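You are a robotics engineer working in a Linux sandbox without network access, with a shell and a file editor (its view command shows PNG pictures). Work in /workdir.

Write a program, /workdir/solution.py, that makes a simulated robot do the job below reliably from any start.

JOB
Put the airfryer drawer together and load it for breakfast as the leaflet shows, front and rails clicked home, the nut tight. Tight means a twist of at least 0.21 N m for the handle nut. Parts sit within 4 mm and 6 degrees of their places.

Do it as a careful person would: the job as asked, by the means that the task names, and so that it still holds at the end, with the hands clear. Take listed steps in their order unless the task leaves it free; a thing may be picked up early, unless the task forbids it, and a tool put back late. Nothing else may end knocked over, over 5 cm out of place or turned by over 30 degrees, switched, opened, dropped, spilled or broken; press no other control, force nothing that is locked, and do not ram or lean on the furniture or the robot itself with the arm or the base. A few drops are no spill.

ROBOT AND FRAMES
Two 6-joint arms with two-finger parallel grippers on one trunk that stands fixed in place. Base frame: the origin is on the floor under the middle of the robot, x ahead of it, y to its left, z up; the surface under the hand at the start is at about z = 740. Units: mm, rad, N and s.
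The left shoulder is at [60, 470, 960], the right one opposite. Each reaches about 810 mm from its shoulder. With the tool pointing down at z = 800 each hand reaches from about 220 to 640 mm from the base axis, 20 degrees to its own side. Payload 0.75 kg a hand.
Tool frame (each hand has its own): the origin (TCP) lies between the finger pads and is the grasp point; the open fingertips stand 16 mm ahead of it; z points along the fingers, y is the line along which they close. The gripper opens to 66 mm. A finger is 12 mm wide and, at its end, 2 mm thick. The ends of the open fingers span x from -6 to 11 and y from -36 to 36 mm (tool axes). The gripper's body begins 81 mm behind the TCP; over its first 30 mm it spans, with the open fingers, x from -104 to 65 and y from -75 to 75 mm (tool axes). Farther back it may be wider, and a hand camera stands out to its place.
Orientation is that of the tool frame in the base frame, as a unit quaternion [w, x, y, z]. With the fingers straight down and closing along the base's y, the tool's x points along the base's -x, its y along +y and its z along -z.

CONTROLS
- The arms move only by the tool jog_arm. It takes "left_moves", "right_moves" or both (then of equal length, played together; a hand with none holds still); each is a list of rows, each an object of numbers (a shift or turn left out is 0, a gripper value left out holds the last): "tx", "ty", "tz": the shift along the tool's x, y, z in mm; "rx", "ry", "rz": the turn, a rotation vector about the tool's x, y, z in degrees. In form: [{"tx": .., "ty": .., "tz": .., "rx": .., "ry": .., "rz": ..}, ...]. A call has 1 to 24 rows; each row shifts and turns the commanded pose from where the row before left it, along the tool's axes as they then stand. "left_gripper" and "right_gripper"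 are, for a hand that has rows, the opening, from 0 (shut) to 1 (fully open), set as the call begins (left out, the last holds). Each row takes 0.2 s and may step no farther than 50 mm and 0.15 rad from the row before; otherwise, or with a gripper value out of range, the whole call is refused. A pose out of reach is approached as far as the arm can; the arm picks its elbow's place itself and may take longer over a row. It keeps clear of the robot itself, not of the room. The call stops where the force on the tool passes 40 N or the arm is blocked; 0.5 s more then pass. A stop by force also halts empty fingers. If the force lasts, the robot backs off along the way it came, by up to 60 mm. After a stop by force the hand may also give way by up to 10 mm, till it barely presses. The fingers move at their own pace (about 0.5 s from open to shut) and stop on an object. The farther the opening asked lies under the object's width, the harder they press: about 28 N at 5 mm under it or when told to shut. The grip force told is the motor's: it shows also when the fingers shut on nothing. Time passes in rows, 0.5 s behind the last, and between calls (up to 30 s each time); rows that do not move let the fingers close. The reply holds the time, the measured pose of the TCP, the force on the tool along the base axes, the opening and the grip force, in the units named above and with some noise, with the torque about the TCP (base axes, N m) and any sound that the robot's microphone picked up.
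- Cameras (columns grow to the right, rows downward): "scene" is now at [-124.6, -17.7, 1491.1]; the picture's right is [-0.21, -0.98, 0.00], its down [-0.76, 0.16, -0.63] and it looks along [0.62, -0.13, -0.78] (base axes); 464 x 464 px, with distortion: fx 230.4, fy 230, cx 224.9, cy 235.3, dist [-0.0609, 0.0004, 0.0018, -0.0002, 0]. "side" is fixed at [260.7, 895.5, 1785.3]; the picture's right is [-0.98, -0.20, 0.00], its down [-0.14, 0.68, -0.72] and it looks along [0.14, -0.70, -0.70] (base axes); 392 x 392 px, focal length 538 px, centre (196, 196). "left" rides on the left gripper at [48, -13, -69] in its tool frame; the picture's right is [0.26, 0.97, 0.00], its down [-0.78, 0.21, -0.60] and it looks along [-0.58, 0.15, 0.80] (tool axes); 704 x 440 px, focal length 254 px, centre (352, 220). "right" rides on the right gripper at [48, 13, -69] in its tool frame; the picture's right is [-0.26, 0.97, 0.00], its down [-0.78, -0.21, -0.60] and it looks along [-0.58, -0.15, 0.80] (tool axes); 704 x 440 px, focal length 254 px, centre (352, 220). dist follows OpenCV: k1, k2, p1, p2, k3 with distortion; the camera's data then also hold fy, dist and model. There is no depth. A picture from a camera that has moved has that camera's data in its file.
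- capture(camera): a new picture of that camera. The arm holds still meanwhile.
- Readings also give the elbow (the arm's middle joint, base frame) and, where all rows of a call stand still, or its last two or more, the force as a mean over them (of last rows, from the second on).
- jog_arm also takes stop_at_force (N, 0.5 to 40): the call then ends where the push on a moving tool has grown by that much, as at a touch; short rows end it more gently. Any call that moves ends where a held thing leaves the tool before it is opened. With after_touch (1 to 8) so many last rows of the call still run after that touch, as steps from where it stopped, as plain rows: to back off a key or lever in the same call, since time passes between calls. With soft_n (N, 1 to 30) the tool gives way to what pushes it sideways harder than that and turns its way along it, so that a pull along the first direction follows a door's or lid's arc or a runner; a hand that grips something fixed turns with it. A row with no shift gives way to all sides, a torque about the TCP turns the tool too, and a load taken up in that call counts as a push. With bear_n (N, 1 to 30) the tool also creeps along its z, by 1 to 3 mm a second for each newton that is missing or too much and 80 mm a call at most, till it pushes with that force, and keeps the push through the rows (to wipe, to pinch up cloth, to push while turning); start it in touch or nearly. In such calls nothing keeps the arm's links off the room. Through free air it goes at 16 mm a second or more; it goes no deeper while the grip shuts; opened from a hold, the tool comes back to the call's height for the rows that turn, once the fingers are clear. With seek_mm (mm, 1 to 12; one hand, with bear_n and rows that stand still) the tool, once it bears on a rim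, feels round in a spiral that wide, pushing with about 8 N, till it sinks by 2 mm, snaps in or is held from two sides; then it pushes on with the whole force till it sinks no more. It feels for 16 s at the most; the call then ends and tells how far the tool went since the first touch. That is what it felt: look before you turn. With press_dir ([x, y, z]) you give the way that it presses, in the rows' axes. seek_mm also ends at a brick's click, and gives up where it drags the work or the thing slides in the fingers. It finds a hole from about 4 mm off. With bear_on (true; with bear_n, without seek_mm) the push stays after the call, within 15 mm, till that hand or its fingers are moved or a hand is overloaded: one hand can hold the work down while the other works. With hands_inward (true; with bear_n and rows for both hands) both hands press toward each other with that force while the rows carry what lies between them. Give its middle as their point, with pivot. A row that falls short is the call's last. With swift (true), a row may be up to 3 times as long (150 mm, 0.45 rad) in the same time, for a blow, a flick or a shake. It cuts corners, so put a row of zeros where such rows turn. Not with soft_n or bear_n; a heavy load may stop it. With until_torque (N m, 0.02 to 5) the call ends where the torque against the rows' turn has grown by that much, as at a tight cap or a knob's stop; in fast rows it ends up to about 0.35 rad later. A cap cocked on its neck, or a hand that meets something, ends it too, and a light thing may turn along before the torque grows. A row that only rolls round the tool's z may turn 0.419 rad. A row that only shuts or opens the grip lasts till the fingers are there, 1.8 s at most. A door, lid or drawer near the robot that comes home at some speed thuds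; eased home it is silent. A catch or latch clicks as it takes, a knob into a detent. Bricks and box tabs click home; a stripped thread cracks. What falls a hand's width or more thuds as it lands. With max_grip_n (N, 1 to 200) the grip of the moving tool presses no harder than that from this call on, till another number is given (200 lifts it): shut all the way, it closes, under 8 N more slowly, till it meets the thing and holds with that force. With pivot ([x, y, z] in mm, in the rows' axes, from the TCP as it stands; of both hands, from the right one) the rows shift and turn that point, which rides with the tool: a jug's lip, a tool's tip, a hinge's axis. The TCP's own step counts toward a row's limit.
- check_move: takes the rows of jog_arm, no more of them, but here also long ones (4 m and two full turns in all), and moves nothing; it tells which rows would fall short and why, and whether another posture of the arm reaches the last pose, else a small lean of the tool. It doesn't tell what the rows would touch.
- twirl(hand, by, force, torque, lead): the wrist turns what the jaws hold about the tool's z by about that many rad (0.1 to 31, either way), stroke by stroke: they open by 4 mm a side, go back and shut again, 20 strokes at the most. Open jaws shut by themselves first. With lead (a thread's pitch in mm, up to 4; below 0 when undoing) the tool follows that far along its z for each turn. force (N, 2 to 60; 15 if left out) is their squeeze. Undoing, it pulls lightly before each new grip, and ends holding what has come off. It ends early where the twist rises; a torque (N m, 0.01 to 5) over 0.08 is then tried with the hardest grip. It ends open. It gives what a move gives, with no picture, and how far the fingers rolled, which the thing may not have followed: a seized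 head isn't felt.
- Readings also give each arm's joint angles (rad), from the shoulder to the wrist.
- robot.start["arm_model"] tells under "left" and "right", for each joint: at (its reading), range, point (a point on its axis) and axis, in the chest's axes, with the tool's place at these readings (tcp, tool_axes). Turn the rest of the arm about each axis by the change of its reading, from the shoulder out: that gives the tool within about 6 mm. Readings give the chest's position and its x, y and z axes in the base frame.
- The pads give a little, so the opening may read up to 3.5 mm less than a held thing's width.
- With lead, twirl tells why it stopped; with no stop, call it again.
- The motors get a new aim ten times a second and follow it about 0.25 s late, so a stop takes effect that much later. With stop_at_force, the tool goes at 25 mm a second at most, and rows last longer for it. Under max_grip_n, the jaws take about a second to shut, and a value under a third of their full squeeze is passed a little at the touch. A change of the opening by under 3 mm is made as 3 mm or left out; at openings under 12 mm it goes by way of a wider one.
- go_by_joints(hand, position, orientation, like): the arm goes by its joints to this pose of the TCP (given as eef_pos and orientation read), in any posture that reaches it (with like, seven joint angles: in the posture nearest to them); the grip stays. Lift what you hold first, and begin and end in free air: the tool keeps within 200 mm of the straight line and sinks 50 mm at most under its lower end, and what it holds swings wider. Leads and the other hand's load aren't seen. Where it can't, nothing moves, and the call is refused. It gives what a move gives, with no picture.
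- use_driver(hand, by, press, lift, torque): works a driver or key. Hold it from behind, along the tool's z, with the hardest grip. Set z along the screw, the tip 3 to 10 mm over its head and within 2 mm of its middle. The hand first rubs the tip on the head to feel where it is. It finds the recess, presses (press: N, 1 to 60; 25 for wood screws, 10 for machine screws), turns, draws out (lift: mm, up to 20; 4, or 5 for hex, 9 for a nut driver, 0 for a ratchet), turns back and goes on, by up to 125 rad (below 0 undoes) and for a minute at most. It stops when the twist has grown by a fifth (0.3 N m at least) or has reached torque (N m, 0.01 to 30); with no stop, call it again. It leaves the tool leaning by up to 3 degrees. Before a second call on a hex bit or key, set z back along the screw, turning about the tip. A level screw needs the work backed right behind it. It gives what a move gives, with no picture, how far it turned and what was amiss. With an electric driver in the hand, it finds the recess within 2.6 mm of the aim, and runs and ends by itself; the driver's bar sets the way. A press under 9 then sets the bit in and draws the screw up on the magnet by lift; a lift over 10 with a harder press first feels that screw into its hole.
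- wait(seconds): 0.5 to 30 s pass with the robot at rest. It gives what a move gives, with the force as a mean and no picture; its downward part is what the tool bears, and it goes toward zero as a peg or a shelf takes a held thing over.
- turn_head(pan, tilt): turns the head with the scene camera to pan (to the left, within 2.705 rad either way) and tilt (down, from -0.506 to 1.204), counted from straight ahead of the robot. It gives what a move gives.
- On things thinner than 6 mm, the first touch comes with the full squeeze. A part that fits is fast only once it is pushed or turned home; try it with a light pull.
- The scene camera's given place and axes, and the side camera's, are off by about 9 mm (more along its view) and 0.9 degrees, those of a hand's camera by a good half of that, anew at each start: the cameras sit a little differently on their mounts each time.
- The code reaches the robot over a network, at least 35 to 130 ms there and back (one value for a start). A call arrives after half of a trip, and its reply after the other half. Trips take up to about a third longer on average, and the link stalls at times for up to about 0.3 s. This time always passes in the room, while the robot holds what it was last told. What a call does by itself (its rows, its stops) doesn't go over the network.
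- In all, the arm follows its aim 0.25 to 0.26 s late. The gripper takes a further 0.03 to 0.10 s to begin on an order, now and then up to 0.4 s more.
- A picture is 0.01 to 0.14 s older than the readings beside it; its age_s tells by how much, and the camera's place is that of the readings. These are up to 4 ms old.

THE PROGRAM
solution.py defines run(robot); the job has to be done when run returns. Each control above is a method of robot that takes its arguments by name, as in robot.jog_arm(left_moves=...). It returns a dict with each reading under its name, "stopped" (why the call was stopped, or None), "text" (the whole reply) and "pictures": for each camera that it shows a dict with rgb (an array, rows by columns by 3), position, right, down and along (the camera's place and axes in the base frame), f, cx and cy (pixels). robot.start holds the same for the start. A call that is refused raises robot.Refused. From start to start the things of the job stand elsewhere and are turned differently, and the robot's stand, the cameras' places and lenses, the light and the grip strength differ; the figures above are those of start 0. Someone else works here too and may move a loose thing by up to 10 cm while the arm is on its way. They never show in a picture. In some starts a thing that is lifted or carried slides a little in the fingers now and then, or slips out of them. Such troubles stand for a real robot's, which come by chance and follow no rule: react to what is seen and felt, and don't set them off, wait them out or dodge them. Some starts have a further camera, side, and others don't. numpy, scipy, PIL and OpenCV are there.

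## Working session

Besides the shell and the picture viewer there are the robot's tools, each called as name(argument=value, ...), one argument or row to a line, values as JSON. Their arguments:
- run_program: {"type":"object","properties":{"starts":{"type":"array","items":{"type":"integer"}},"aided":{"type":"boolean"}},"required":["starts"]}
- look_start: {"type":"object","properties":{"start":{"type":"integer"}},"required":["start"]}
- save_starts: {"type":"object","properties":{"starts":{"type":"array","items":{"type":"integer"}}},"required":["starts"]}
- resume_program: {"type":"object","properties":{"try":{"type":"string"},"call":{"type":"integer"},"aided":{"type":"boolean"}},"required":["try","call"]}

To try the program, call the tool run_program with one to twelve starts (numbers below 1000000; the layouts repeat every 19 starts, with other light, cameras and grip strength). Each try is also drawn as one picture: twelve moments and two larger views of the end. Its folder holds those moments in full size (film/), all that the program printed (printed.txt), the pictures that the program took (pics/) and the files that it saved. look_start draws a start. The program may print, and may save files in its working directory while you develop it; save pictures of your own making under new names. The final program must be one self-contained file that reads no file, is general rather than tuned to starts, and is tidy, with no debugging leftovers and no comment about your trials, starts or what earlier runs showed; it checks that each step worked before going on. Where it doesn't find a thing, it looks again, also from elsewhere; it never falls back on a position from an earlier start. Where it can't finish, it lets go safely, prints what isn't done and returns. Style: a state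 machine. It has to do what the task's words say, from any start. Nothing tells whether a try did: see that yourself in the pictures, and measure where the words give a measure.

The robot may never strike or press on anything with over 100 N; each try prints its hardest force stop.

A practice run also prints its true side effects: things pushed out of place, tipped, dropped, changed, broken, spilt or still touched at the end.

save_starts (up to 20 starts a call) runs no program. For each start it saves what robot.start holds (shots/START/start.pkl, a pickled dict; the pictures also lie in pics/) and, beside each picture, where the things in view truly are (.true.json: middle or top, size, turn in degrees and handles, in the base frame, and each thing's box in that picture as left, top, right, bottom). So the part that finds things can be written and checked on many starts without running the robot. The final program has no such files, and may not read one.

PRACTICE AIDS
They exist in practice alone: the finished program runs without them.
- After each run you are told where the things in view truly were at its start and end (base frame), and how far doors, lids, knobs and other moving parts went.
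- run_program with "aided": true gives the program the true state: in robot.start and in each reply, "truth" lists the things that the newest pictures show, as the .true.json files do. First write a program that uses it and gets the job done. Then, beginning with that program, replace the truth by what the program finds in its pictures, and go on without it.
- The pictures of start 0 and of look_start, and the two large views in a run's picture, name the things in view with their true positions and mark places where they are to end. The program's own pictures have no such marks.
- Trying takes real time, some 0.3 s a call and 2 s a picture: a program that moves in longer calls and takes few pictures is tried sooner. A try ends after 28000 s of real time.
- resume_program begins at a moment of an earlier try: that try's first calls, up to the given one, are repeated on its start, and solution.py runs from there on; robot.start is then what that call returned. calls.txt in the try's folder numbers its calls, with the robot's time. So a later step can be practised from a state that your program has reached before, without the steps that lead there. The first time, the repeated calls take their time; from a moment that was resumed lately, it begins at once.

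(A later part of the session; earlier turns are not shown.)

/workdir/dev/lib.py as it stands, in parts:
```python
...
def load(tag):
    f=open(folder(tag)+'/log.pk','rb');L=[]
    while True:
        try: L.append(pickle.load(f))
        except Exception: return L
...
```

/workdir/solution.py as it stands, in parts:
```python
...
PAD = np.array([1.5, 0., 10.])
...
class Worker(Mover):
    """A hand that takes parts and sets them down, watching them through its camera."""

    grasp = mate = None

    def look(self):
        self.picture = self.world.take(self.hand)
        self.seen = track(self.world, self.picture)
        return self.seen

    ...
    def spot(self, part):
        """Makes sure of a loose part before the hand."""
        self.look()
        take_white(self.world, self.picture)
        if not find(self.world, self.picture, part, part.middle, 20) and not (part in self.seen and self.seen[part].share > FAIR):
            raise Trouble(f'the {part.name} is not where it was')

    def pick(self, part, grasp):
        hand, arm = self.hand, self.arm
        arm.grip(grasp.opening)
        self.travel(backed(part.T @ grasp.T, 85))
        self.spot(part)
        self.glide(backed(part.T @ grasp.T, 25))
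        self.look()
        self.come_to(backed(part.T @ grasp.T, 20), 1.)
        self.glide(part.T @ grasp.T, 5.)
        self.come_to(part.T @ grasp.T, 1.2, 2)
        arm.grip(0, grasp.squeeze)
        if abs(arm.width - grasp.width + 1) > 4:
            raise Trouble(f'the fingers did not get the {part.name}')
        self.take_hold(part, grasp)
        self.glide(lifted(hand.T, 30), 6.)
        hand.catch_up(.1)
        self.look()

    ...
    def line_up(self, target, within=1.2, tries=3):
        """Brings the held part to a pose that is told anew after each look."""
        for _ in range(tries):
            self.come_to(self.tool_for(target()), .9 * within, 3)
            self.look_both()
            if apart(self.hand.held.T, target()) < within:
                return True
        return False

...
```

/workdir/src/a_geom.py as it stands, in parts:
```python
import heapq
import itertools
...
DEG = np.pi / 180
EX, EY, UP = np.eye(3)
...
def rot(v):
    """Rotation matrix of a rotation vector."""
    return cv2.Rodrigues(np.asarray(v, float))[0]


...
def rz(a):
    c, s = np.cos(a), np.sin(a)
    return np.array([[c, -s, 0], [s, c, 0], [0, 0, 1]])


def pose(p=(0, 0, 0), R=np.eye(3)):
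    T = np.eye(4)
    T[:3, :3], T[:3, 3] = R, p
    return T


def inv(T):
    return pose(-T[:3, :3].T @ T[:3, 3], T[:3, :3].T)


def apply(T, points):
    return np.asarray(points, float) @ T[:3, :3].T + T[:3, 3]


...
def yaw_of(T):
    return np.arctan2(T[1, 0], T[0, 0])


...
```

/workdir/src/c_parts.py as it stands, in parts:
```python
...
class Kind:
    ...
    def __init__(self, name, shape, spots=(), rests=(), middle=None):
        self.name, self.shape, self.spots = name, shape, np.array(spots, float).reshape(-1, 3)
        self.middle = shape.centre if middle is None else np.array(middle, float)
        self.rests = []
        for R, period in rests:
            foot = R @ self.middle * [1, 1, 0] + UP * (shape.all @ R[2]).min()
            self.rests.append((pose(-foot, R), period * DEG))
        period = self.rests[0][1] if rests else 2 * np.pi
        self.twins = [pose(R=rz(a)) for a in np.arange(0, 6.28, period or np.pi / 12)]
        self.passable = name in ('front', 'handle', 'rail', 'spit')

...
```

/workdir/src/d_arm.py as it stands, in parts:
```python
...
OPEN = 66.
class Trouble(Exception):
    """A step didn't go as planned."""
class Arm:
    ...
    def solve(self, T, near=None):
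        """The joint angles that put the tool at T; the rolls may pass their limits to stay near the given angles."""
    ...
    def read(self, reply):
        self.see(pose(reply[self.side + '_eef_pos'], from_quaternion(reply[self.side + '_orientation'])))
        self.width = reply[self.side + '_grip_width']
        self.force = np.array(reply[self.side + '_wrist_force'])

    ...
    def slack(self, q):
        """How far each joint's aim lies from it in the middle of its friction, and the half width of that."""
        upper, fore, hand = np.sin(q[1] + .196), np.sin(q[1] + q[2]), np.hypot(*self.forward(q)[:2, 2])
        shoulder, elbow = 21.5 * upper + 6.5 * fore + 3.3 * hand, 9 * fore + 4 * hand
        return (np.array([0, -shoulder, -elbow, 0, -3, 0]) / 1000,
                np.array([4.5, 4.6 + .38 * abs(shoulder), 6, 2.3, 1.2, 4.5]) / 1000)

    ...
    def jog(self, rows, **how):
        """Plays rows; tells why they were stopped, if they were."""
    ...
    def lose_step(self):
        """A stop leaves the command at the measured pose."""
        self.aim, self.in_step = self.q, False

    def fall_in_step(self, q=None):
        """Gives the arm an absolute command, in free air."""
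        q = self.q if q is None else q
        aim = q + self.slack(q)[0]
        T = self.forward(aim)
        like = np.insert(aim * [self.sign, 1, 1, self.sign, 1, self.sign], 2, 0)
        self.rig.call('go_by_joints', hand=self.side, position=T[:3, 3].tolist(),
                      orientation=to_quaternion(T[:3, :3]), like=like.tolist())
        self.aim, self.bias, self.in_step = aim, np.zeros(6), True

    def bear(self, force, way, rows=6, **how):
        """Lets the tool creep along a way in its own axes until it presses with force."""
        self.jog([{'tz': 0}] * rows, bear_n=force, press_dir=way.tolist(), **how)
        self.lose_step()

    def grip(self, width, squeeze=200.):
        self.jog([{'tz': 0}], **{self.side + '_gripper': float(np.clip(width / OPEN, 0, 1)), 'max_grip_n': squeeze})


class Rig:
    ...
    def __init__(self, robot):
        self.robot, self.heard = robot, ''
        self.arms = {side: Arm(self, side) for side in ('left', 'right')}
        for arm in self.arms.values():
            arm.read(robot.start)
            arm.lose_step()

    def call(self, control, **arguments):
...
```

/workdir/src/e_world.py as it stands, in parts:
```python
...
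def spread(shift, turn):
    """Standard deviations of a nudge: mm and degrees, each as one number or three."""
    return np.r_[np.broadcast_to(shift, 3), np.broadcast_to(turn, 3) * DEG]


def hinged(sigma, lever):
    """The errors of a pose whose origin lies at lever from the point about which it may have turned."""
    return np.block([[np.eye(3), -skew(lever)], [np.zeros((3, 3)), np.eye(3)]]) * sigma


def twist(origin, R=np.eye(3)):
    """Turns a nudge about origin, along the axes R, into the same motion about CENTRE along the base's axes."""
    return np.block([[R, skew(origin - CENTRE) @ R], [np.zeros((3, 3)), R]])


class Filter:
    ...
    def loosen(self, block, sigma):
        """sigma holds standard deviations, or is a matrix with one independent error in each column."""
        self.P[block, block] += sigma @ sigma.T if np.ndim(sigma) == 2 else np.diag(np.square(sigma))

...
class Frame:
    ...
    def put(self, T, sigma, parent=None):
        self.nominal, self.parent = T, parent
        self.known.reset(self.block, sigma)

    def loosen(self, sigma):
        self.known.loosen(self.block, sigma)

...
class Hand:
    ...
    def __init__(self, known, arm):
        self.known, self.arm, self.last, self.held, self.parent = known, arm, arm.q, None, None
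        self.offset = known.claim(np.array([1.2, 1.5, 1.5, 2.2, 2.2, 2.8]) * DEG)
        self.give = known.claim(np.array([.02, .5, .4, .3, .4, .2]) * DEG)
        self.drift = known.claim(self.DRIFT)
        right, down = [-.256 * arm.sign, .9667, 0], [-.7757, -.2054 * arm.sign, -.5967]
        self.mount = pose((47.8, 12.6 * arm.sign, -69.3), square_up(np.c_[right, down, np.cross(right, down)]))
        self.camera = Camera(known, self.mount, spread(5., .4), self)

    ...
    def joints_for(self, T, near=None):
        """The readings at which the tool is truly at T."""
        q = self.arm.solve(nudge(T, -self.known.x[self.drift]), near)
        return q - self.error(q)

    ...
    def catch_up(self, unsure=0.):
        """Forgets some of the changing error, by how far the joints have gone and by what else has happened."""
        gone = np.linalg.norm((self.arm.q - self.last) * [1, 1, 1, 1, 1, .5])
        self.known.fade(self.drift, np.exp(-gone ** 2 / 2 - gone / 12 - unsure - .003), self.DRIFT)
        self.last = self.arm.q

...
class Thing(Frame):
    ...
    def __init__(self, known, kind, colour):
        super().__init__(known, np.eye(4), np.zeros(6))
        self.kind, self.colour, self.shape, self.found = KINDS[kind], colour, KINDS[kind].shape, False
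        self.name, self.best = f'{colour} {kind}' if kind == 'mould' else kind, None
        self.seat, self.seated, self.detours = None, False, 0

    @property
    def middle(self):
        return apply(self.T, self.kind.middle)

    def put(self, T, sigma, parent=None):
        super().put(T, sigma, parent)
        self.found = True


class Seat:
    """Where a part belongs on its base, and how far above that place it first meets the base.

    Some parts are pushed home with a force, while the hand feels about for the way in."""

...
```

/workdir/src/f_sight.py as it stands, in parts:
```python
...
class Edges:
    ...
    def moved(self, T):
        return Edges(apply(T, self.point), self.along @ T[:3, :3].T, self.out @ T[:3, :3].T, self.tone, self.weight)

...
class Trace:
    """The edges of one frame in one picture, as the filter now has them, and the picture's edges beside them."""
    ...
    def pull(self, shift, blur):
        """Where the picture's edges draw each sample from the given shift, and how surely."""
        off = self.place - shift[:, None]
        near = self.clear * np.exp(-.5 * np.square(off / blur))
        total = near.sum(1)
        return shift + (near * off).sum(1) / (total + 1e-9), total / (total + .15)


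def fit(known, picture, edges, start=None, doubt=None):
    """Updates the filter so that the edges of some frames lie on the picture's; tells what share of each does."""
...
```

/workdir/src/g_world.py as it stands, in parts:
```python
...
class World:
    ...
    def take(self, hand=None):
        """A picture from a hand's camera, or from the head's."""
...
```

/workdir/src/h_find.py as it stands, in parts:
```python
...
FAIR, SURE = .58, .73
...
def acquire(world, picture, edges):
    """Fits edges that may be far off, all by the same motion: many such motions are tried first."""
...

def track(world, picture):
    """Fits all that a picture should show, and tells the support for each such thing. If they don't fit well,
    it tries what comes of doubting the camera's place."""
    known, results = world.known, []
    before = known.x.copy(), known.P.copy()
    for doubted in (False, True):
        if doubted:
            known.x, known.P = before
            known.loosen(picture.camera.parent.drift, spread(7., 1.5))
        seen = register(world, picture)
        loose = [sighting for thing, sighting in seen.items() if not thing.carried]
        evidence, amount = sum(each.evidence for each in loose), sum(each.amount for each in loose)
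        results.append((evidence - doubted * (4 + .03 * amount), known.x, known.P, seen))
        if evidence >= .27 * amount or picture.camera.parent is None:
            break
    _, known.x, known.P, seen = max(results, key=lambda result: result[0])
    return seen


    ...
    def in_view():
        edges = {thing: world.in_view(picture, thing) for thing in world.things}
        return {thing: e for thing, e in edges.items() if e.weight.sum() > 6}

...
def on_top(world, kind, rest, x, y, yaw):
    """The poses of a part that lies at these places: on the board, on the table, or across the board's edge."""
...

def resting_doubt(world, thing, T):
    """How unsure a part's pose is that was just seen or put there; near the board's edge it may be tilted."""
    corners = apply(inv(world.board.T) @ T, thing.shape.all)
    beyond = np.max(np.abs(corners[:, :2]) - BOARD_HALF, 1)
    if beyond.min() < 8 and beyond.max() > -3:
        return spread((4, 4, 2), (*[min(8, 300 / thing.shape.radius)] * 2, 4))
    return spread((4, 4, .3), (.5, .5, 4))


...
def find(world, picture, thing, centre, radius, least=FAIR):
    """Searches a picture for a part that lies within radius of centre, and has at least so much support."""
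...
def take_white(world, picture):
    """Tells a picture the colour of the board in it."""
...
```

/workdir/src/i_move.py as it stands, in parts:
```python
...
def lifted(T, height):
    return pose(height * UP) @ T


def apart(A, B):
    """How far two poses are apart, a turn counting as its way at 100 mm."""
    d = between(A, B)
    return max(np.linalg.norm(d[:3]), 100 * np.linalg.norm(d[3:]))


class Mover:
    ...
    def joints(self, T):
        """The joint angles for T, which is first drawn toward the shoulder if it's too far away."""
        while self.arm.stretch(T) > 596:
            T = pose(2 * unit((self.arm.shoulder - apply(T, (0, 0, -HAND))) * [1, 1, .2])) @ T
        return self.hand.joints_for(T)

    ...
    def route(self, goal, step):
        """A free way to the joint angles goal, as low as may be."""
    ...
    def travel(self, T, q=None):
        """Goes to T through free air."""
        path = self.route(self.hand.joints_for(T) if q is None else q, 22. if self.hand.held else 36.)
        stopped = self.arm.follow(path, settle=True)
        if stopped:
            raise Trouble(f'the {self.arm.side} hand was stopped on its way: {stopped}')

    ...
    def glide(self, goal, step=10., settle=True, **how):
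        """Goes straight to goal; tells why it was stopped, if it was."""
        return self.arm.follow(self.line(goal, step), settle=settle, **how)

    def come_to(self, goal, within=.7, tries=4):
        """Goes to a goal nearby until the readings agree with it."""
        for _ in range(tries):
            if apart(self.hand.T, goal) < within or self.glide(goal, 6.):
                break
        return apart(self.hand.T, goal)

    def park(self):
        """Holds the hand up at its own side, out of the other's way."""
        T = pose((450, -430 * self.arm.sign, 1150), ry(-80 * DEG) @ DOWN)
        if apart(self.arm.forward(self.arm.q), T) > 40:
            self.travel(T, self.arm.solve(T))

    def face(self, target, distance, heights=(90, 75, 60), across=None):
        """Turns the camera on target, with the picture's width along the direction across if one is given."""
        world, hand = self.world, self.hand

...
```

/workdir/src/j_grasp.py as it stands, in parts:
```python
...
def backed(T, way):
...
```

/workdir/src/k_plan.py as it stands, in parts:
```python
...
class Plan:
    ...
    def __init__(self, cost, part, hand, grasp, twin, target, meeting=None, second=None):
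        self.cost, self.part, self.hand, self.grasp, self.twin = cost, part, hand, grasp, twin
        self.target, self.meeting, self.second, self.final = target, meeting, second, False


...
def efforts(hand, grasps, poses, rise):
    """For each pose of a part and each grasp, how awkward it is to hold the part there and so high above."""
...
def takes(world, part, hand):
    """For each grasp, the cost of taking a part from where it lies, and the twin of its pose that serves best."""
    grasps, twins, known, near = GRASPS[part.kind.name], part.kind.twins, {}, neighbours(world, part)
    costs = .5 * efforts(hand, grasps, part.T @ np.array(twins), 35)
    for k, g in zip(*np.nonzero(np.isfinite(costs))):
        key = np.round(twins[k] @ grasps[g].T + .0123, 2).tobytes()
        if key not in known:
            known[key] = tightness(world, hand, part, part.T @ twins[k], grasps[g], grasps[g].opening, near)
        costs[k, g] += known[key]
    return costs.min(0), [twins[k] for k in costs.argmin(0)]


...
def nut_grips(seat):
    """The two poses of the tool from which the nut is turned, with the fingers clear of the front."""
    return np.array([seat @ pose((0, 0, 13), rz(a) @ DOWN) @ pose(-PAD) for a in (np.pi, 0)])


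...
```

View /workdir/start0/pics/000_scene.png

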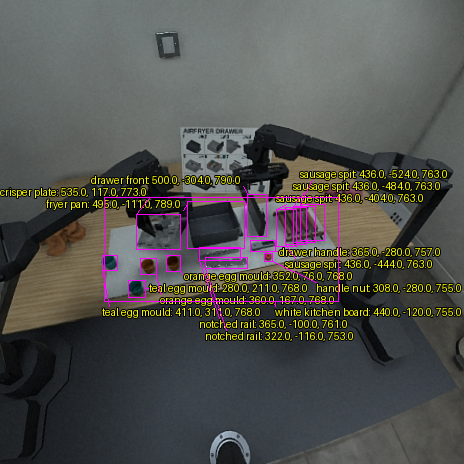

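```bash
cd /workdir; cat dev/lay.py dev/sheet.py; ls runs/024*; ls view; head -c 1500 runs/024_start14/calls.txt; tail -5 runs/024_start14/calls.txt; cat shots/0/pics/000_scene.true.json | head -c 2500
```

```text
from lib import *
def layout(s):
    T=truth_of(s);out=[]
    for t in T:
        if not any(o['name']==t['name'] and np.linalg.norm(np.subtract(o['centre'],t['centre']))<3 for o in out): out.append(t)
    return out
if __name__=='__main__':
  ims=[]
  for s in range(19):
    im=np.full((330,620,3),255,np.uint8);f=.5
    P=lambda x,y:(int(310-y*f),int(400-x*f))
    for sy in(470,-470):
        for r,c in((585,(200,200,200)),(700,(225,225,225))): cv2.circle(im,P(60,sy),int(r*f),c,1)
    for t in layout(s):
        c=t['centre'];a,b=t['size'][:2];R=rz(t['yaw']*DEG)[:2,:2]
        if t['name']=='notched rail' and t['tilt']>45: b=26
        if t['name']=='drawer front' and t['tilt']>45: a=84
        pts=np.array([(-a,-b),(a,-b),(a,b),(-a,b)])/2@R.T+c[:2]
        col={'teal':(0,150,150),'orange':(255,130,0),'handle':(255,0,0),'sausage':(255,130,150),'notched':(0,0,255),'crisper':(0,160,0)}.get(t['name'].split()[0],(0,0,0))
        if 'mould' in t['name']: cv2.circle(im,P(*c[:2]),12,col,1+(t['tilt']>8))
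        else: cv2.polylines(im,[np.array([P(*p) for p in pts])],True,col,1+(t['tilt']>45))
        if t['name'] in('fryer pan','drawer front','drawer handle'): cv2.arrowedLine(im,P(*c[:2]),P(*(c[:2]+R[:,0]*a/2)),col,1)
    cv2.putText(im,str(s),(5,20),0,.7,(0,0,0),2);ims.append(im)
  ims.append(ims[0]*0+255)
  for k in (0,1):
    A=ims[10*k:10*k+10];cv2.imwrite(f'/workdir/view/lay{k}.png',np.vstack([np.hstack(A[2*i:2*i+2]) for i in range(5)])[...,::-1])
import sys,pickle,numpy as np,cv2
def sheet(ims,cols,out,labels=None):
    h=max(i.shape[0] for i in ims);w=max(i.shape[1] for i in ims);rows=(len(ims)+cols-1)//cols
    S=np.zeros((rows*h,cols*w,3),np.uint8)
    for k,i in enumerate(ims):
        S[(k//cols)*h:(k//cols)*h+i.shape[0],(k%cols)*w:(k%cols)*w+i.shape[1]]=i
        cv2.putText(S,str(labels[k] if labels else k),((k%cols)*w+4,(k//cols)*h+16),0,.55,(255,255,0),1,cv2.LINE_AA)
    cv2.imwrite(out,S[...,::-1])
def gam(im,g=0.6): return (255*(im/255.)**g).astype(np.uint8)
if __name__=='__main__':
    L=pickle.load(open(sys.argv[1]+'/log.pkl','rb'));idx=[int(a) for a in sys.argv[2:]] or range(len(L))
    sheet([gam(L[i]['pic']['rgb'],.7) for i in idx],2,'/workdir/view/s.png',[f"{i} {L[i]['tag']}" for i in idx])
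calls.txt
film
film.png
log.pk
pics
printed.txt
solution.py
state_held.pk
a.png
all_scene.png
lay0.png
lay1.png
s.png
s1.png
s2.png
s3.png
t.png
1 5.2 s jog_arm
2 10.2 s jog_arm
3 11.3 s jog_arm
4 11.4 s capture
5 12.9 s jog_arm
6 13.0 s capture
7 14.0 s jog_arm
8 14.1 s capture
9 15.6 s jog_arm
10 15.6 s capture
11 15.8 s capture
12 24.7 s jog_arm
13 24.8 s capture
14 31.7 s jog_arm
15 31.7 s capture
16 40.4 s jog_arm
17 43.7 s jog_arm
18 43.7 s capture
19 48.5 s jog_arm
20 48.6 s capture
21 55.9 s jog_arm
22 59.7 s jog_arm
23 65.1 s jog_arm
24 65.2 s capture
25 71.5 s jog_arm
26 71.6 s capture
27 76.0 s jog_arm
28 76.1 s capture
29 84.9 s jog_arm
30 87.0 s jog_arm
31 87.1 s capture
32 94.8 s jog_arm
33 99.4 s jog_arm
34 101.3 s wait
35 102.3 s jog_arm
36 107.8 s jog_arm
37 108.8 s jog_arm
38 108.9 s capture
39 112.7 s jog_arm
40 112.8 s capture
41 115.6 s jog_arm
42 117.3 s jog_arm
43 118.7 s jog_arm
44 120.1 s jog_arm
45 122.1 s jog_arm
46 123.5 s jog_arm
47 124.9 s jog_arm
48 125.9 s jog_arm
49 128.3 s jog_arm
50 128.4 s capture
51 130.8 s jog_arm
52 130.9 s capture
53 132.4 s jog_arm
54 132.5 s capture
55 138.2 s jog_arm
56 143.3 s jog_arm
57 143.4 s capture
58 145.6 s jog_arm
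59 147.9 s jog_arm
60 147.9 s capture
56 143.3 s jog_arm
57 143.4 s capture
58 145.6 s jog_arm
59 147.9 s jog_arm
60 147.9 s capture
{"time_s": 0.0, "things": [{"name": "fryer pan", "centre": [495.0, -111.0, 789.0], "size": [213.0, 160.0, 83.0], "yaw": -90.0, "tilt": 0, "foot_top_z": [748.0, 831.0], "box": [187, 201, 244, 248]}, {"name": "drawer handle", "centre": [365.0, -280.0, 757.0], "size": [100.0, 28.0, 18.0], "yaw": -90.0, "tilt": 0, "foot_top_z": [748.0, 766.0], "box": [250, 240, 275, 251]}, {"name": "crisper plate", "centre": [535.0, 117.0, 773.0], "size": [176.0, 146.0, 50.0], "yaw": -19.0, "tilt": 0, "foot_top_z": [748.0, 798.0], "box": [136, 214, 180, 249]}, {"name": "teal egg mould", "centre": [280.0, 211.0, 768.0], "size": [48.0, 47.0, 40.0], "yaw": -127.0, "tilt": 0, "foot_top_z": [748.0, 788.0], "box": [128, 280, 145, 297]}, {"name": "orange egg mould", "centre": [352.0, 76.0, 768.0], "size": [48.0, 47.0, 40.0], "yaw": -170.0, "tilt": 0, "foot_top_z": [748.0, 788.0], "box": [166, 255, 180, 271]}, {"name": "orange egg mould", "centre": [360.0, 167.0, 768.0], "size": [48.0, 47.0, 40.0], "yaw": 88.0, "tilt": 0, "foot_top_z": [748.0, 788.0], "box": [140, 258, 156, 274]}, {"name": "teal egg mould", "centre": [411.0, 311.0, 768.0], "size": [48.0, 47.0, 40.0], "yaw": 70.0, "tilt": 0, "foot_top_z": [748.0, 788.0], "box": [102, 255, 117, 270]}, {"name": "sausage spit", "centre": [436.0, -404.0, 763.0], "size": [22.0, 208.0, 22.0], "yaw": -90.0, "tilt": 11, "foot_top_z": [750.0, 776.0], "box": [276, 209, 296, 246]}, {"name": "sausage spit", "centre": [436.0, -444.0, 763.0], "size": [22.0, 208.0, 22.0], "yaw": -90.0, "tilt": 11, "foot_top_z": [750.0, 776.0], "box": [285, 207, 306, 244]}, {"name": "sausage spit", "centre": [436.0, -484.0, 763.0], "size": [22.0, 208.0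, 22.0], "yaw": -90.0, "tilt": 11, "foot_top_z": [750.0, 776.0], "box": [293, 206, 315, 242]}, {"name": "sausage spit", "centre": [436.0, -524.0, 763.0], "size": [22.0, 208.0, 22.0], "yaw": -90.0, "tilt": 11, "foot_top_z": [750.0, 776.0], "box": [300, 204, 324, 240]}, {"name": "drawer front", "centre": [500.0, -304.0, 790.0], "size": [48.0, 170.0, 84.0], "yaw": -90.0, "tilt": 0, "foot_top_z": [748.0, 832.0], "box": [247, 194, 266, 236]}, {"name": "handle nut", "centre": [308.0, -280.0, 755.0], "size": [29.0, 29.0, 15.0], "yaw": -90.0, "tilt": 0, "foot_top_z": [748.0, 763.0], "box": [264, 253, 272, 261]}, {"name": "notched rail", "centre": [365.0, -100.0, 761.0], "size": [160.0, 11.0, 26.0], "yaw": -90.0, "tilt": 0, "foot_top_z": [748.0, 774.0], "box": [199, 247, 240, 260]}, {"name": "notched rail", "centre": [322.0, -116
```

```bash
cd /workdir; ls -la runs/024_start14/pics | head -30; ls runs/024_start14/pics | wc -l; ls -la runs/024_start14 runs/024_start14/film; df -h /workdir | tail -1; du -sh runs; cat runs/024_start14/printed.txt; nproc; cd dev; python3 -c "
from lib import *
L=load('024_start14')
for e in L[35:40]:
    print(e[0],e[1],{k:(v if k not in('pictures','truth') else list(v) if k=='pictures' else len(v)) for k,v in e[3].items() if k!='text'}); print(e[3]['text'][:300])
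" | cut -c1-1500
```

```text
total 2644
drwxr-xr-x 2 agent agent   4096 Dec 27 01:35 .
drwxr-xr-x 4 agent agent   4096 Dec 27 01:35 ..
-rw-r--r-- 1 agent agent    195 Jan  1  1970 053_right.json
-rw-r--r-- 1 agent agent 388526 Jan  1  1970 053_right.png
-rw-r--r-- 1 agent agent    194 Jan  1  1970 055_right.json
-rw-r--r-- 1 agent agent 378521 Jan  1  1970 055_right.png
-rw-r--r-- 1 agent agent    195 Jan  1  1970 067_right.json
-rw-r--r-- 1 agent agent 383792 Jan  1  1970 067_right.png
-rw-r--r-- 1 agent agent    193 Jan  1  1970 070_right.json
-rw-r--r-- 1 agent agent 384632 Jan  1  1970 070_right.png
-rw-r--r-- 1 agent agent    196 Jan  1  1970 072_right.json
-rw-r--r-- 1 agent agent 379596 Jan  1  1970 072_right.png
-rw-r--r-- 1 agent agent    193 Jan  1  1970 076_right.json
-rw-r--r-- 1 agent agent 371948 Jan  1  1970 076_right.png
-rw-r--r-- 1 agent agent    195 Jan  1  1970 080_right.json
-rw-r--r-- 1 agent agent 374529 Jan  1  1970 080_right.png
14
runs/024_start14:
total 5268
drwxr-xr-x  4 agent agent    4096 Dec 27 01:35 .
drwxr-xr-x 54 agent agent    4096 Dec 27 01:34 ..
-rw-r--r--  1 agent agent    1094 Jan  1  1970 calls.txt
drwxr-xr-x  2 agent agent    4096 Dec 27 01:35 film
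-rw-r--r--  1 agent agent  922722 Jan  1  1970 film.png
-rw-r--r--  1 agent agent 4173230 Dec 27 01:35 log.pk
drwxr-xr-x  2 agent agent    4096 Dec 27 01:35 pics
-rw-r--r--  1 agent agent     875 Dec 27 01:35 printed.txt
-rw-r--r--  1 agent agent   79915 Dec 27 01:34 solution.py
-rw-r--r--  1 agent agent  187734 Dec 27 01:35 state_held.pk

runs/024_start14/film:
total 1660
drwxr-xr-x 2 agent agent   4096 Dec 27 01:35 .
drwxr-xr-x 4 agent agent   4096 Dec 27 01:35 ..
-rw-r--r-- 1 agent agent 150602 Jan  1  1970 00_0s.png
-rw-r--r-- 1 agent agent 137409 Jan  1  1970 01_10s.png
-rw-r--r-- 1 agent agent 141755 Jan  1  1970 02_25s.png
-rw-r--r-- 1 agent agent 139860 Jan  1  1970 03_32s.png
-rw-r--r-- 1 agent agent 137265 Jan  1  1970 04_49s.png
-rw-r--r-- 1 agent agent 139756 Jan  1  1970 05_65s.png
-rw-r--r-- 1 agent agent 134910 Jan  1  1970 06_85s.png
-rw-r--r-- 1 agent agent 137088 Jan  1  1970 07_101s.png
-rw-r--r-- 1 agent agent 135034 Jan  1  1970 08_116s.png
-rw-r--r-- 1 agent agent 134964 Jan  1  1970 09_122s.png
-rw-r--r-- 1 agent agent 135393 Jan  1  1970 10_138s.png
-rw-r--r-- 1 agent agent 146113 Jan  1  1970 11_148s.png
/dev/vda        252G  2.3G   79G   3% /
765M	runs
0.42215743201920813 right -20 [  0.  -78.5  64. ]
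[1.1, 1.6, -0.8]
width 3.1 pan:0.56/32 rail:0.77/49 rail:0.76/71 [-1.3 -0.1 -2.6] rot[-1.   2.4  0.7] [622.0, -148.0, 794.0]-89/8 [-8.1 -4.8 -9.4]
== held after call 50, clock None
pan:0.36/33 rail:0.76/46 rail:0.75/66 [-1.3 -0.1 -2.6] rot[-1.   2.4  0.7] [619.0, -146.0, 806.0]-87/13 [-8.4 -4.7 -8.2]
   [53] jog_arm: stopped in row 4 (right hand): the force on the tool passed its limit at 40 N (the readings are from after the stop); the commanded pose is now the measured one 
pan:0.59/33 rail:0.77/47 rail:0.74/67 [-2.3 -0.7 -2.9] rot[-0.7  7.2  1.9] [610.0, -140.0, 796.0]-91/8 [-6.5 -3.  -2.2]
pan:0.50/31 mould:0.44/38 mould:0.33/26 [-2.2 -0.7 -2.8] rot[1.7 9.8 1.6] [494.0, -55.0, 794.0]-125/3 [ 5.4  3.4 -4.5]
pan:0.57/51 plate:0.76/40 mould:0.52/33 [10.2  8.3 12.5] rot[ 1.2 -8.  -2.5] [495.0, -53.0, 789.0]-125/0
2
```

```bash
cd /workdir; cp -r src /tmp/src_backup_ctx5; python3 - <<'EOF'
import re
def sub(f,a,b,n=1):
    s=open(f).read(); assert s.count(a)>=1,(f,a); open(f,'w').write(s.replace(a,b) if n==0 else s.replace(a,b,n))
sub('src/c_parts.py',"""        period = self.rests[0][1] if rests else 2 * np.pi
        self.twins = [pose(R=rz(a)) for a in np.arange(0, 6.28, period or np.pi / 12)]
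""","""        self.period = self.rests[0][1] if rests else 2 * np.pi
        self.twins = [pose(R=rz(a)) for a in np.arange(0, 6.28, self.period or np.pi / 12)]
""")
sub('src/d_arm.py',"""    def grip(self, width, squeeze=200.):
        self.jog([{'tz': 0}], **{self.side + '_gripper': float(np.clip(width / OPEN, 0, 1)), 'max_grip_n': squeeze})
""","""    def grip(self, width, squeeze=200., rows=({'tz': 0},), **how):
        return self.jog(list(rows), **{self.side + '_gripper': float(np.clip(width / OPEN, 0, 1))}, max_grip_n=squeeze, **how)

    def roll(self, width, squeeze, wait, angle, steps, **how):
        \"\"\"Sets the grip, waits some rows for the fingers, and turns the tool about its own z.\"\"\"
        self.aim = self.aim + [0, 0, 0, 0, 0, angle]
        return self.grip(width, squeeze, [{'tz': 0}] * wait + [{'rz': float(angle / DEG / steps)}] * steps, **how)
""")
sub('src/d_arm.py',"""            arm.read(robot.start)
            arm.lose_step()
""","""            arm.read(robot.start)
            arm.aim = arm.q + arm.slack(arm.q)[0]
""")
sub('src/d_arm.py',"""    def fall_in_step(self, q=None):
        \"\"\"Gives the arm an absolute command, in free air.\"\"\"
        q = self.q if q is None else q
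        aim = q + self.slack(q)[0]
""","""    def fall_in_step(self):
        \"\"\"Gives the arm an absolute command, in free air.\"\"\"
        aim = self.q + self.slack(self.q)[0]
""")
sub('src/e_world.py',"self.known, self.arm, self.last, self.held, self.parent = known, arm, arm.q, None, None","self.known, self.arm, self.last, self.parent = known, arm, arm.q, None\n        self.held = self.grasp = None")
sub('src/e_world.py',"""        self.seat, self.seated, self.detours = None, False, 0
""","""        self.seat, self.seated, self.doubted, self.detours, self.misses = None, False, False, 0, 0
""")
sub('src/e_world.py',"""        super().put(T, sigma, parent)
        self.found = True
""","""        super().put(T, sigma, parent)
        self.found = True

    def turn_like(self, T):
        \"\"\"Of the poses in which it looks the same, takes the one nearest to T.\"\"\"
        turn, period = yaw_of(inv(self.T) @ T), self.kind.period
        self.nominal = self.nominal @ pose(R=rz(period * round(turn / period) if period else turn))
""")
sub('src/k_plan.py',"""        self.cost, self.part, self.hand, self.grasp, self.twin = cost, part, hand, grasp, twin
""","""        self.cost, self.part, self.hand, self.grasp, self.start = cost, part, hand, grasp, part.T @ twin
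""")
sub('src/k_plan.py',"""    costs = .5 * efforts(hand, grasps, part.T @ np.array(twins), 35)
""","""    if part.carried:
        return np.array([0 if grasp is hand.grasp else np.inf for grasp in grasps]), twins[:1] * len(grasps)
    costs = .5 * efforts(hand, grasps, part.T @ np.array(twins), 35)
""")
sub('src/k_plan.py',"pose(-PAD) for a in (np.pi, 0)])","pose(-PAD * UP) for a in (np.pi, 0)])")
sub('src/i_move.py',"self.route(self.hand.joints_for(T) if q is None else q,","self.route(self.joints(T) if q is None else q,")
sub('src/i_move.py',"""            self.travel(T, self.arm.solve(T))
""","""            self.travel(T, self.arm.solve(T))
        if not self.arm.in_step:
            with contextlib.suppress(Trouble):
                self.arm.fall_in_step()
""")
sub('src/a_geom.py',"import heapq","import contextlib\nimport heapq")
sub('src/h_find.py',"""def track(world, picture):""","""def regain(world, picture, part, sigma):
    \"\"\"Seeks a part that may have shifted by sigma, and keeps the new fit if it is the better one. Tells its support.\"\"\"
    known, edges = world.known, world.in_view(picture, part)
    if edges.weight.sum() < 6:
        return 0.
    before, old = (known.x.copy(), known.P.copy()), support_of(picture, part, edges)
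    part.loosen(sigma)
    acquire(world, picture, {part: edges})
    edges = world.in_view(picture, part)
    new = fit(known, picture, {part: edges}, doubt=1.5)[part] if edges.weight.sum() > 6 else 0.
    if new < old + .04:
        known.x, known.P = before
    return max(old, new)


def support_of(picture, frame, edges):
    return float(np.average(Trace(picture, frame, edges, 3).pull(np.zeros(len(edges)), .8)[1], weights=edges.weight))


def track(world, picture):""")
sub('src/h_find.py',"""def resting_doubt(world""","""def at_rest(world, part):
    \"\"\"The pose in which a part comes to stand that is let go upright.\"\"\"
    x, y, _ = part.middle[:, None]
    return on_top(world, part.kind, part.kind.rests[0][0], x, y, np.array([yaw_of(part.T)]))[0]


def resting_doubt(world""")
EOF
cat > src/l_hands.py <<'EOF'
# ---------------------------------------------------------------- taking parts and setting them down

STANDOFF, NUT_SWING, NUT_OPENING = 85., 14 * DEG, 36.


class Worker(Mover):
    """A hand that takes parts and sets them down, watching them through its camera."""

    def __init__(self, world, hand):
        super().__init__(world, hand)
        self.mate, self.picture, self.seen, self.watching = None, None, {}, False

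    # looking

    def look(self):
        """Takes a picture and fits all things to it; a loose part that doesn't show where it should is doubted."""
        self.picture = self.world.take(self.hand)
        self.seen = track(self.world, self.picture)
        for thing, sighting in self.seen.items():
            if thing.parent is None and thing is not self.world.board and sighting.amount > 20:
                thing.doubted = sighting.share < (FAIR if thing.doubted else .3)

    def look_both(self):
        if self.mate.watching:
            self.mate.look()
        self.look()

    def share(self, thing):
        return self.seen[thing].share if thing in self.seen else 0.

    def spot(self, part):
        """Makes sure of a part before the hand; a loose one may have been moved."""
        world = self.world
        self.look()
        if part.parent:
            sure = regain(world, self.picture, part, spread(4., 3.)) > .45
        else:
            take_white(world, self.picture)
            sure = find(world, self.picture, part, part.middle, 120, max(FAIR, self.share(part) - .08)) or self.share(part) > .5
        part.doubted = not sure
        if not sure:
            raise Trouble(f'the {part.name} is not where it was')

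    def park(self):
        self.watching = False
        super().park()

    # holding

    def pinches(self, grasp):
        return abs(self.arm.width - grasp.width + 1) < 4

    def doubt_hold(self, sigma=spread((1., .3, 1.), (2., 3., 1.))):
        """The held part may have moved in the fingers."""
        part = self.hand.held
        part.loosen(hinged(sigma, part.local[:3, 3] - PAD))
        self.hand.catch_up(.15)

    def check_hold(self):
        """Makes sure that the part is still in the fingers, and sees how it sits there."""
        part = self.hand.held
        self.doubt_hold()
        self.look()
        share = self.share(part)
        if share < .62:
            share = regain(self.world, self.picture, part, hinged(spread((4., .4, 5.), (4., 10., 2.)), part.local[:3, 3] - PAD))
        if not self.pinches(self.hand.grasp) or share < .3:
            self.lose_hold()
            raise Trouble(f'the {part.name} has left the fingers')

    def lose_hold(self):
        part = self.hand.held
        part.put(part.T, spread(4., 4.))
        part.found, self.hand.held, self.hand.grasp = False, None, None

    def approach(self, part, grasp, start):
        """Goes before a part that was at start, and tells whether it still is."""
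        self.arm.grip(grasp.opening)
        self.travel(backed(start @ grasp.T, STANDOFF))
        self.spot(part)
        part.turn_like(start)
        return apart(part.T, start) < 12

    def close_on(self, part, grasp):
        hand, start = self.hand, part.T
        self.advance(backed(part.T @ grasp.T, 25), 10.)
        self.look()
        if part in self.seen and self.share(part) < .3:
            part.doubted = True
            raise Trouble(f'the {part.name} is no longer before the fingers')
        self.come_to(backed(part.T @ grasp.T, 20), 1.)
        self.advance(part.T @ grasp.T, 5.)
        self.come_to(part.T @ grasp.T, 1.2, 2)
        self.arm.grip(0, grasp.squeeze)
        if not self.pinches(grasp):
            self.arm.grip(grasp.opening)
            part.doubted = True
            raise Trouble(f'the fingers did not get the {part.name}')
        local = inv(hand.T) @ part.T
        point, R = apply(local, grasp.point) * [1, 0, 1], rot(np.cross(local[:3, :3] @ grasp.T[:3, 1], EY)) @ local[:3, :3]
        part.put(pose(point - R @ grasp.point, R), hinged(spread((1.5, .4, 1.5), (2., 3., 1.)), -R @ grasp.point), hand)
        hand.held, hand.grasp, part.seated = part, grasp, False

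    def advance(self, goal, step, settle=True):
        stopped = self.glide(goal, step, settle)
        if stopped:
            raise Trouble(f'the {self.arm.side} hand was stopped: {stopped}')

    def lift(self, height):
        self.advance(lifted(self.hand.T, height), 6.)
        self.check_hold()

    def tool_for(self, T):
        return T @ inv(self.hand.held.local)

    def carry(self, T):
        self.travel(self.tool_for(T))
        self.check_hold()

    def line_up(self, target, within=1.2, tries=3):
        """Brings the held part to a pose that is told anew after each look."""
        part = self.hand.held
        for _ in range(tries):
            self.come_to(self.tool_for(target()), .9 * within, 3)
            if self.mate.watching:
                self.mate.look()
            self.check_hold()
            if apart(part.T, target()) < within:
                break
        return apart(part.T, target())

    def lower(self, T):
        self.advance(self.tool_for(T), 3., settle=False)

    def seek(self, force, width):
        self.arm.bear(force, self.hand.T[:3, :3].T @ -UP, seek_mm=width)

    def let_go(self):
        """Opens the fingers, and tells where the part was then."""
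        hand = self.hand
        T = hand.held.T
        self.arm.grip(hand.grasp.release)
        hand.held = hand.grasp = None
        hand.catch_up(.1)
        return T

    def put_down(self):
        """Leaves the held part standing where it is."""
        part = self.hand.held
        self.let_go()
        T = at_rest(self.world, part)
        part.put(T, resting_doubt(self.world, part, T))
        self.withdraw()

    def withdraw(self, way=60.):
        self.glide(backed(self.hand.T, way), 10.)

    # turning the nut

    def centre_on_nut(self, way):
        """Looks at the nut, and puts the open fingers about it for a stroke."""
        world = self.world
        world.pan.loosen(spread((1.5, 1.5, .1), (.1, .1, .7)))
        world.nut.loosen(spread((.1, .1, .6), .3))
        world.handle.loosen(spread((.1, .1, .4), (.4, .8, 1.5)))
        self.look()
        if self.share(world.nut) < .3:
            raise Trouble('the nut is not between the fingers')
        self.come_to(self.nut_grip(way), 1.)

    def nut_grip(self, way):
        world = self.world
        height = (inv(world.nut.seat.T) @ world.nut.T)[2, 3]
        return nut_grips(lifted(world.nut.seat.T, height))[way] @ pose(R=rz(-NUT_SWING))

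    def stroke(self, way, squeeze, torque, steps):
        """Turns the nut by one short stroke, and tells whether that ended at the given twist."""
        arm = self.arm
        stopped = arm.roll(0, squeeze, 5, 2 * NUT_SWING, steps, until_torque=torque)
        if stopped:
            arm.grip(NUT_OPENING)
            self.centre_on_nut(way)
        elif arm.roll(NUT_OPENING, 200., 2, -2 * NUT_SWING, 2):
            raise Trouble('the fingers caught beside the nut')
        return 'torque' in (stopped or '')
EOF
grep -n "until_torque\|stopped" runs/022_start0/printed.txt | head -5; cat runs/022_start0/printed.txt | cut -c1-260 | head -40
```

```text
11:   [384] jog_arm: stopped in row 9 (right hand): the torque grew by the amount asked; the commanded pose is now the measured one 
12:15 0.08 [0.02, -0.24, -0.21] 13.4 28.3 -9.1 stopped in row 9 (right hand): the torque grew by the amount asked; the commanded pose is now the measured one
18:   [398] jog_arm: stopped in row 9 (right hand): the torque grew by the amount asked; the commanded pose is now the measured one 
19:200 0.25 [-0.04, -0.23, -0.23] 27.4 27.6 -9.9 stopped in row 9 (right hand): the torque grew by the amount asked; the commanded pose is now the measured one
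21:   [405] jog_arm: stopped in row 10 (right hand): the torque grew by the amount asked; the commanded pose is now the measured one 
15 0.08 [0.12, 0.06, 0.04] 12.9 27.6 13.9 None
    [494.0, -116.0, 789.0]-91/0 [490.0, -272.0, 812.0]-94/1 [492.0, -237.0, 829.0]59/0 [ 1.7 -0.1  0.8] rot[ -0.2   0.2 -13.8] 64.2 [25.3  0.9 47.5] rot[-0.3  1.8 -2.9]
15 0.08 [0.11, -0.28, 0.11] 12.5 27.6 13.4 None
    [494.0, -116.0, 789.0]-91/0 [490.0, -272.0, 812.0]-94/0 [492.0, -237.0, 829.0]31/0 [-0.2 -2.   0. ] rot[  0.2  -0.2 -13.9] 64.3 [25.3  1.  47.2] rot[-0.5  1.2 -3.1]
15 0.08 [0.22, 0.02, 0.12] 13.1 27.6 14.2 None
    [494.0, -116.0, 789.0]-91/0 [490.0, -272.0, 812.0]-94/0 [491.0, -237.0, 829.0]3/0 [ 1.5 -1.   0.1] rot[  0.    0.2 -13.3] 64.4 [25.4  1.  47.1] rot[-0.4  0.8 -3.1]
15 0.08 [-0.16, 0.23, 0.22] 13.2 28.0 13.1 None
    [494.0, -116.0, 789.0]-91/0 [489.0, -272.0, 812.0]-95/0 [491.0, -237.0, 829.0]-25/0 [ 1.  -0.   1.1] rot[ -0.2  -0.1 -13.4] 64.5 [25.4  1.1 46.9] rot[-0.3  0.4 -3.1]
15 0.08 [0.13, -0.16, 0.24] 14.1 28.3 13.7 None
    [494.0, -116.0, 789.0]-91/0 [489.0, -272.0, 812.0]-95/0 [491.0, -237.0, 829.0]-49/0 [ 0.8 -0.2  0.2] rot[ -0.   -0.1 -13.2] 64.5 [25.4  1.1 46.8] rot[-0.2  0.4 -3. ]
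   [384] jog_arm: stopped in row 9 (right hand): the torque grew by the amount asked; the commanded pose is now the measured one 
15 0.08 [0.02, -0.24, -0.21] 13.4 28.3 -9.1 stopped in row 9 (right hand): the torque grew by the amount asked; the commanded pose is now the measured one
    [493.0, -116.0, 789.0]-91/0 [488.0, -272.0, 812.0]-95/0 [490.0, -238.0, 829.0]-45/0 [ 0.7 -1.6 -0. ] rot[  0.1   0.  -14.3] 64.5 [25.4  1.2 46.7] rot[-0.3  0.3 -3.1]
[{'name': 'handle nut', 'centre': [490.0, -238.0, 829.0], 'size': [29.0, 29.0, 15.0], 'yaw': -45.0, 'tilt': 0, 'foot_top_z': [821.0, 836.0]}]
== snug after call 390, clock 707.7
200 0.2 [0.11, -0.06, 0.33] 27.8 27.3 9.9 None
    [493.0, -116.0, 789.0]-92/0 [488.0, -272.0, 812.0]-95/0 [490.0, -238.0, 829.0]-57/0 [ 0.5 -1.1 -0.2] rot[  0.   -0.1 -16.8] 64.7 [25.5  1.2 46.7] rot[-0.4  0.2 -3.2]
   [398] jog_arm: stopped in row 9 (right hand): the torque grew by the amount asked; the commanded pose is now the measured one 
200 0.25 [-0.04, -0.23, -0.23] 27.4 27.6 -9.9 stopped in row 9 (right hand): the torque grew by the amount asked; the commanded pose is now the measured one
    [492.0, -117.0, 789.0]-92/0 [486.0, -273.0, 812.0]-95/0 [488.0, -238.0, 829.0]-63/0 [-1.  -1.   1.3] rot[ -0.    0.1 -14.6] 64.8 [25.5  1.2 46.5] rot[-0.5 -0.  -3.1]
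   [405] jog_arm: stopped in row 10 (right hand): the torque grew by the amount asked; the commanded pose is now the measured one 
200 0.3 [-0.03, -0.2, -0.28] 27.9 27.3 -8.1 stopped in row 10 (right hand): the torque grew by the amount asked; the commanded pose is now the measured one
    [492.0, -116.0, 789.0]-93/0 [483.0, -272.0, 812.0]-96/0 [486.0, -238.0, 829.0]-66/0 [ 1.2 -1.2  1.1] rot[ -0.2   0.3 -14.9] 64.8 [25.6  1.2 46.4] rot[-0.5 -0.  -3.2]
200 0.3 [0.01, -0.11, 0.4] 28.5 27.3 12.1 None
    [491.0, -116.0, 789.0]-93/0 [482.0, -272.0, 812.0]-96/0 [485.0, -237.0, 829.0]-70/0 [ 3.3 -1.3  1.2] rot[ -0.2   0.  -14.8] 65.1 [25.6  1.2 46.4] rot[-0.5 -0.1 -3.2]
   [417] jog_arm: stopped in row 12 (right hand): the torque grew by the amount asked; the commanded pose is now the measured one 
200 0.35 [0.02, -0.15, -0.19] 28.2 27.6 -1.1 stopped in row 12 (right hand): the torque grew by the amount asked; the commanded pose is now the measured one
    [491.0, -116.0, 789.0]-93/0 [480.0, -271.0, 812.0]-97/0 [483.0, -237.0, 829.0]-72/0 [ 1.9 -1.2  0. ] rot[ -0.2   0.1 -14.6] 65.2 [25.6  1.2 46.3] rot[-0.4 -0.1 -3.1]
200 0.4 [0.08, -0.07, 0.48] 27.9 28.0 7.5 None
    [491.0, -115.0, 789.0]-94/0 [480.0, -271.0, 812.0]-97/0 [483.0, -237.0, 829.0]-73/0 [ 1.6 -1.5  0.3] rot[  0.1   0.  -18.9] 65.3 [25.6  1.1 46.3] rot[-0.5 -0.3 -3.2]
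200 0.5 [0.07, -0.22, 0.3] 28.0 27.6 9.6 None
    [491.0, -115.0, 789.0]-93/0 [480.0, -271.0, 812.0]-97/0 [484.0, -237.0, 829.0]-73/0 [ 1.2 -0.7  0.2] rot[  0.1   0.  -17. ] 65.6 [25.7  1.1 46.3] rot[-0.5 -0.5 -3.2]
200 0.6 [0.05, -0.16, 0.24] 28.0 27.6 11.8 None
    [490.0, -116.0, 789.0]-94/0 [479.0, -271.0, 812.0]-97/0 [483.0, -237.0, 829.0]-75/0 [ 2.1 -2.5  0.7] rot[  0.1  -0.2 -15.2] 65.5 [25.7  1.2 46.2] rot[-0.5 -0.6 -3.1]
200 0.8 [-0.01, -0.16, 0.27] 27.5 27.6 12.9 None
    [490.0, -116.0, 789.0]-94/0 [479.0, -271.0, 812.0]-97/0 [482.0, -237.0, 829.0]-75/0 [ 1.7 -1.   0.3] rot[ -0.1  -0.1 -14. ] 65.5 [25.7  1.2 46.2] rot[-0.4 -0.5 -3.2]
```

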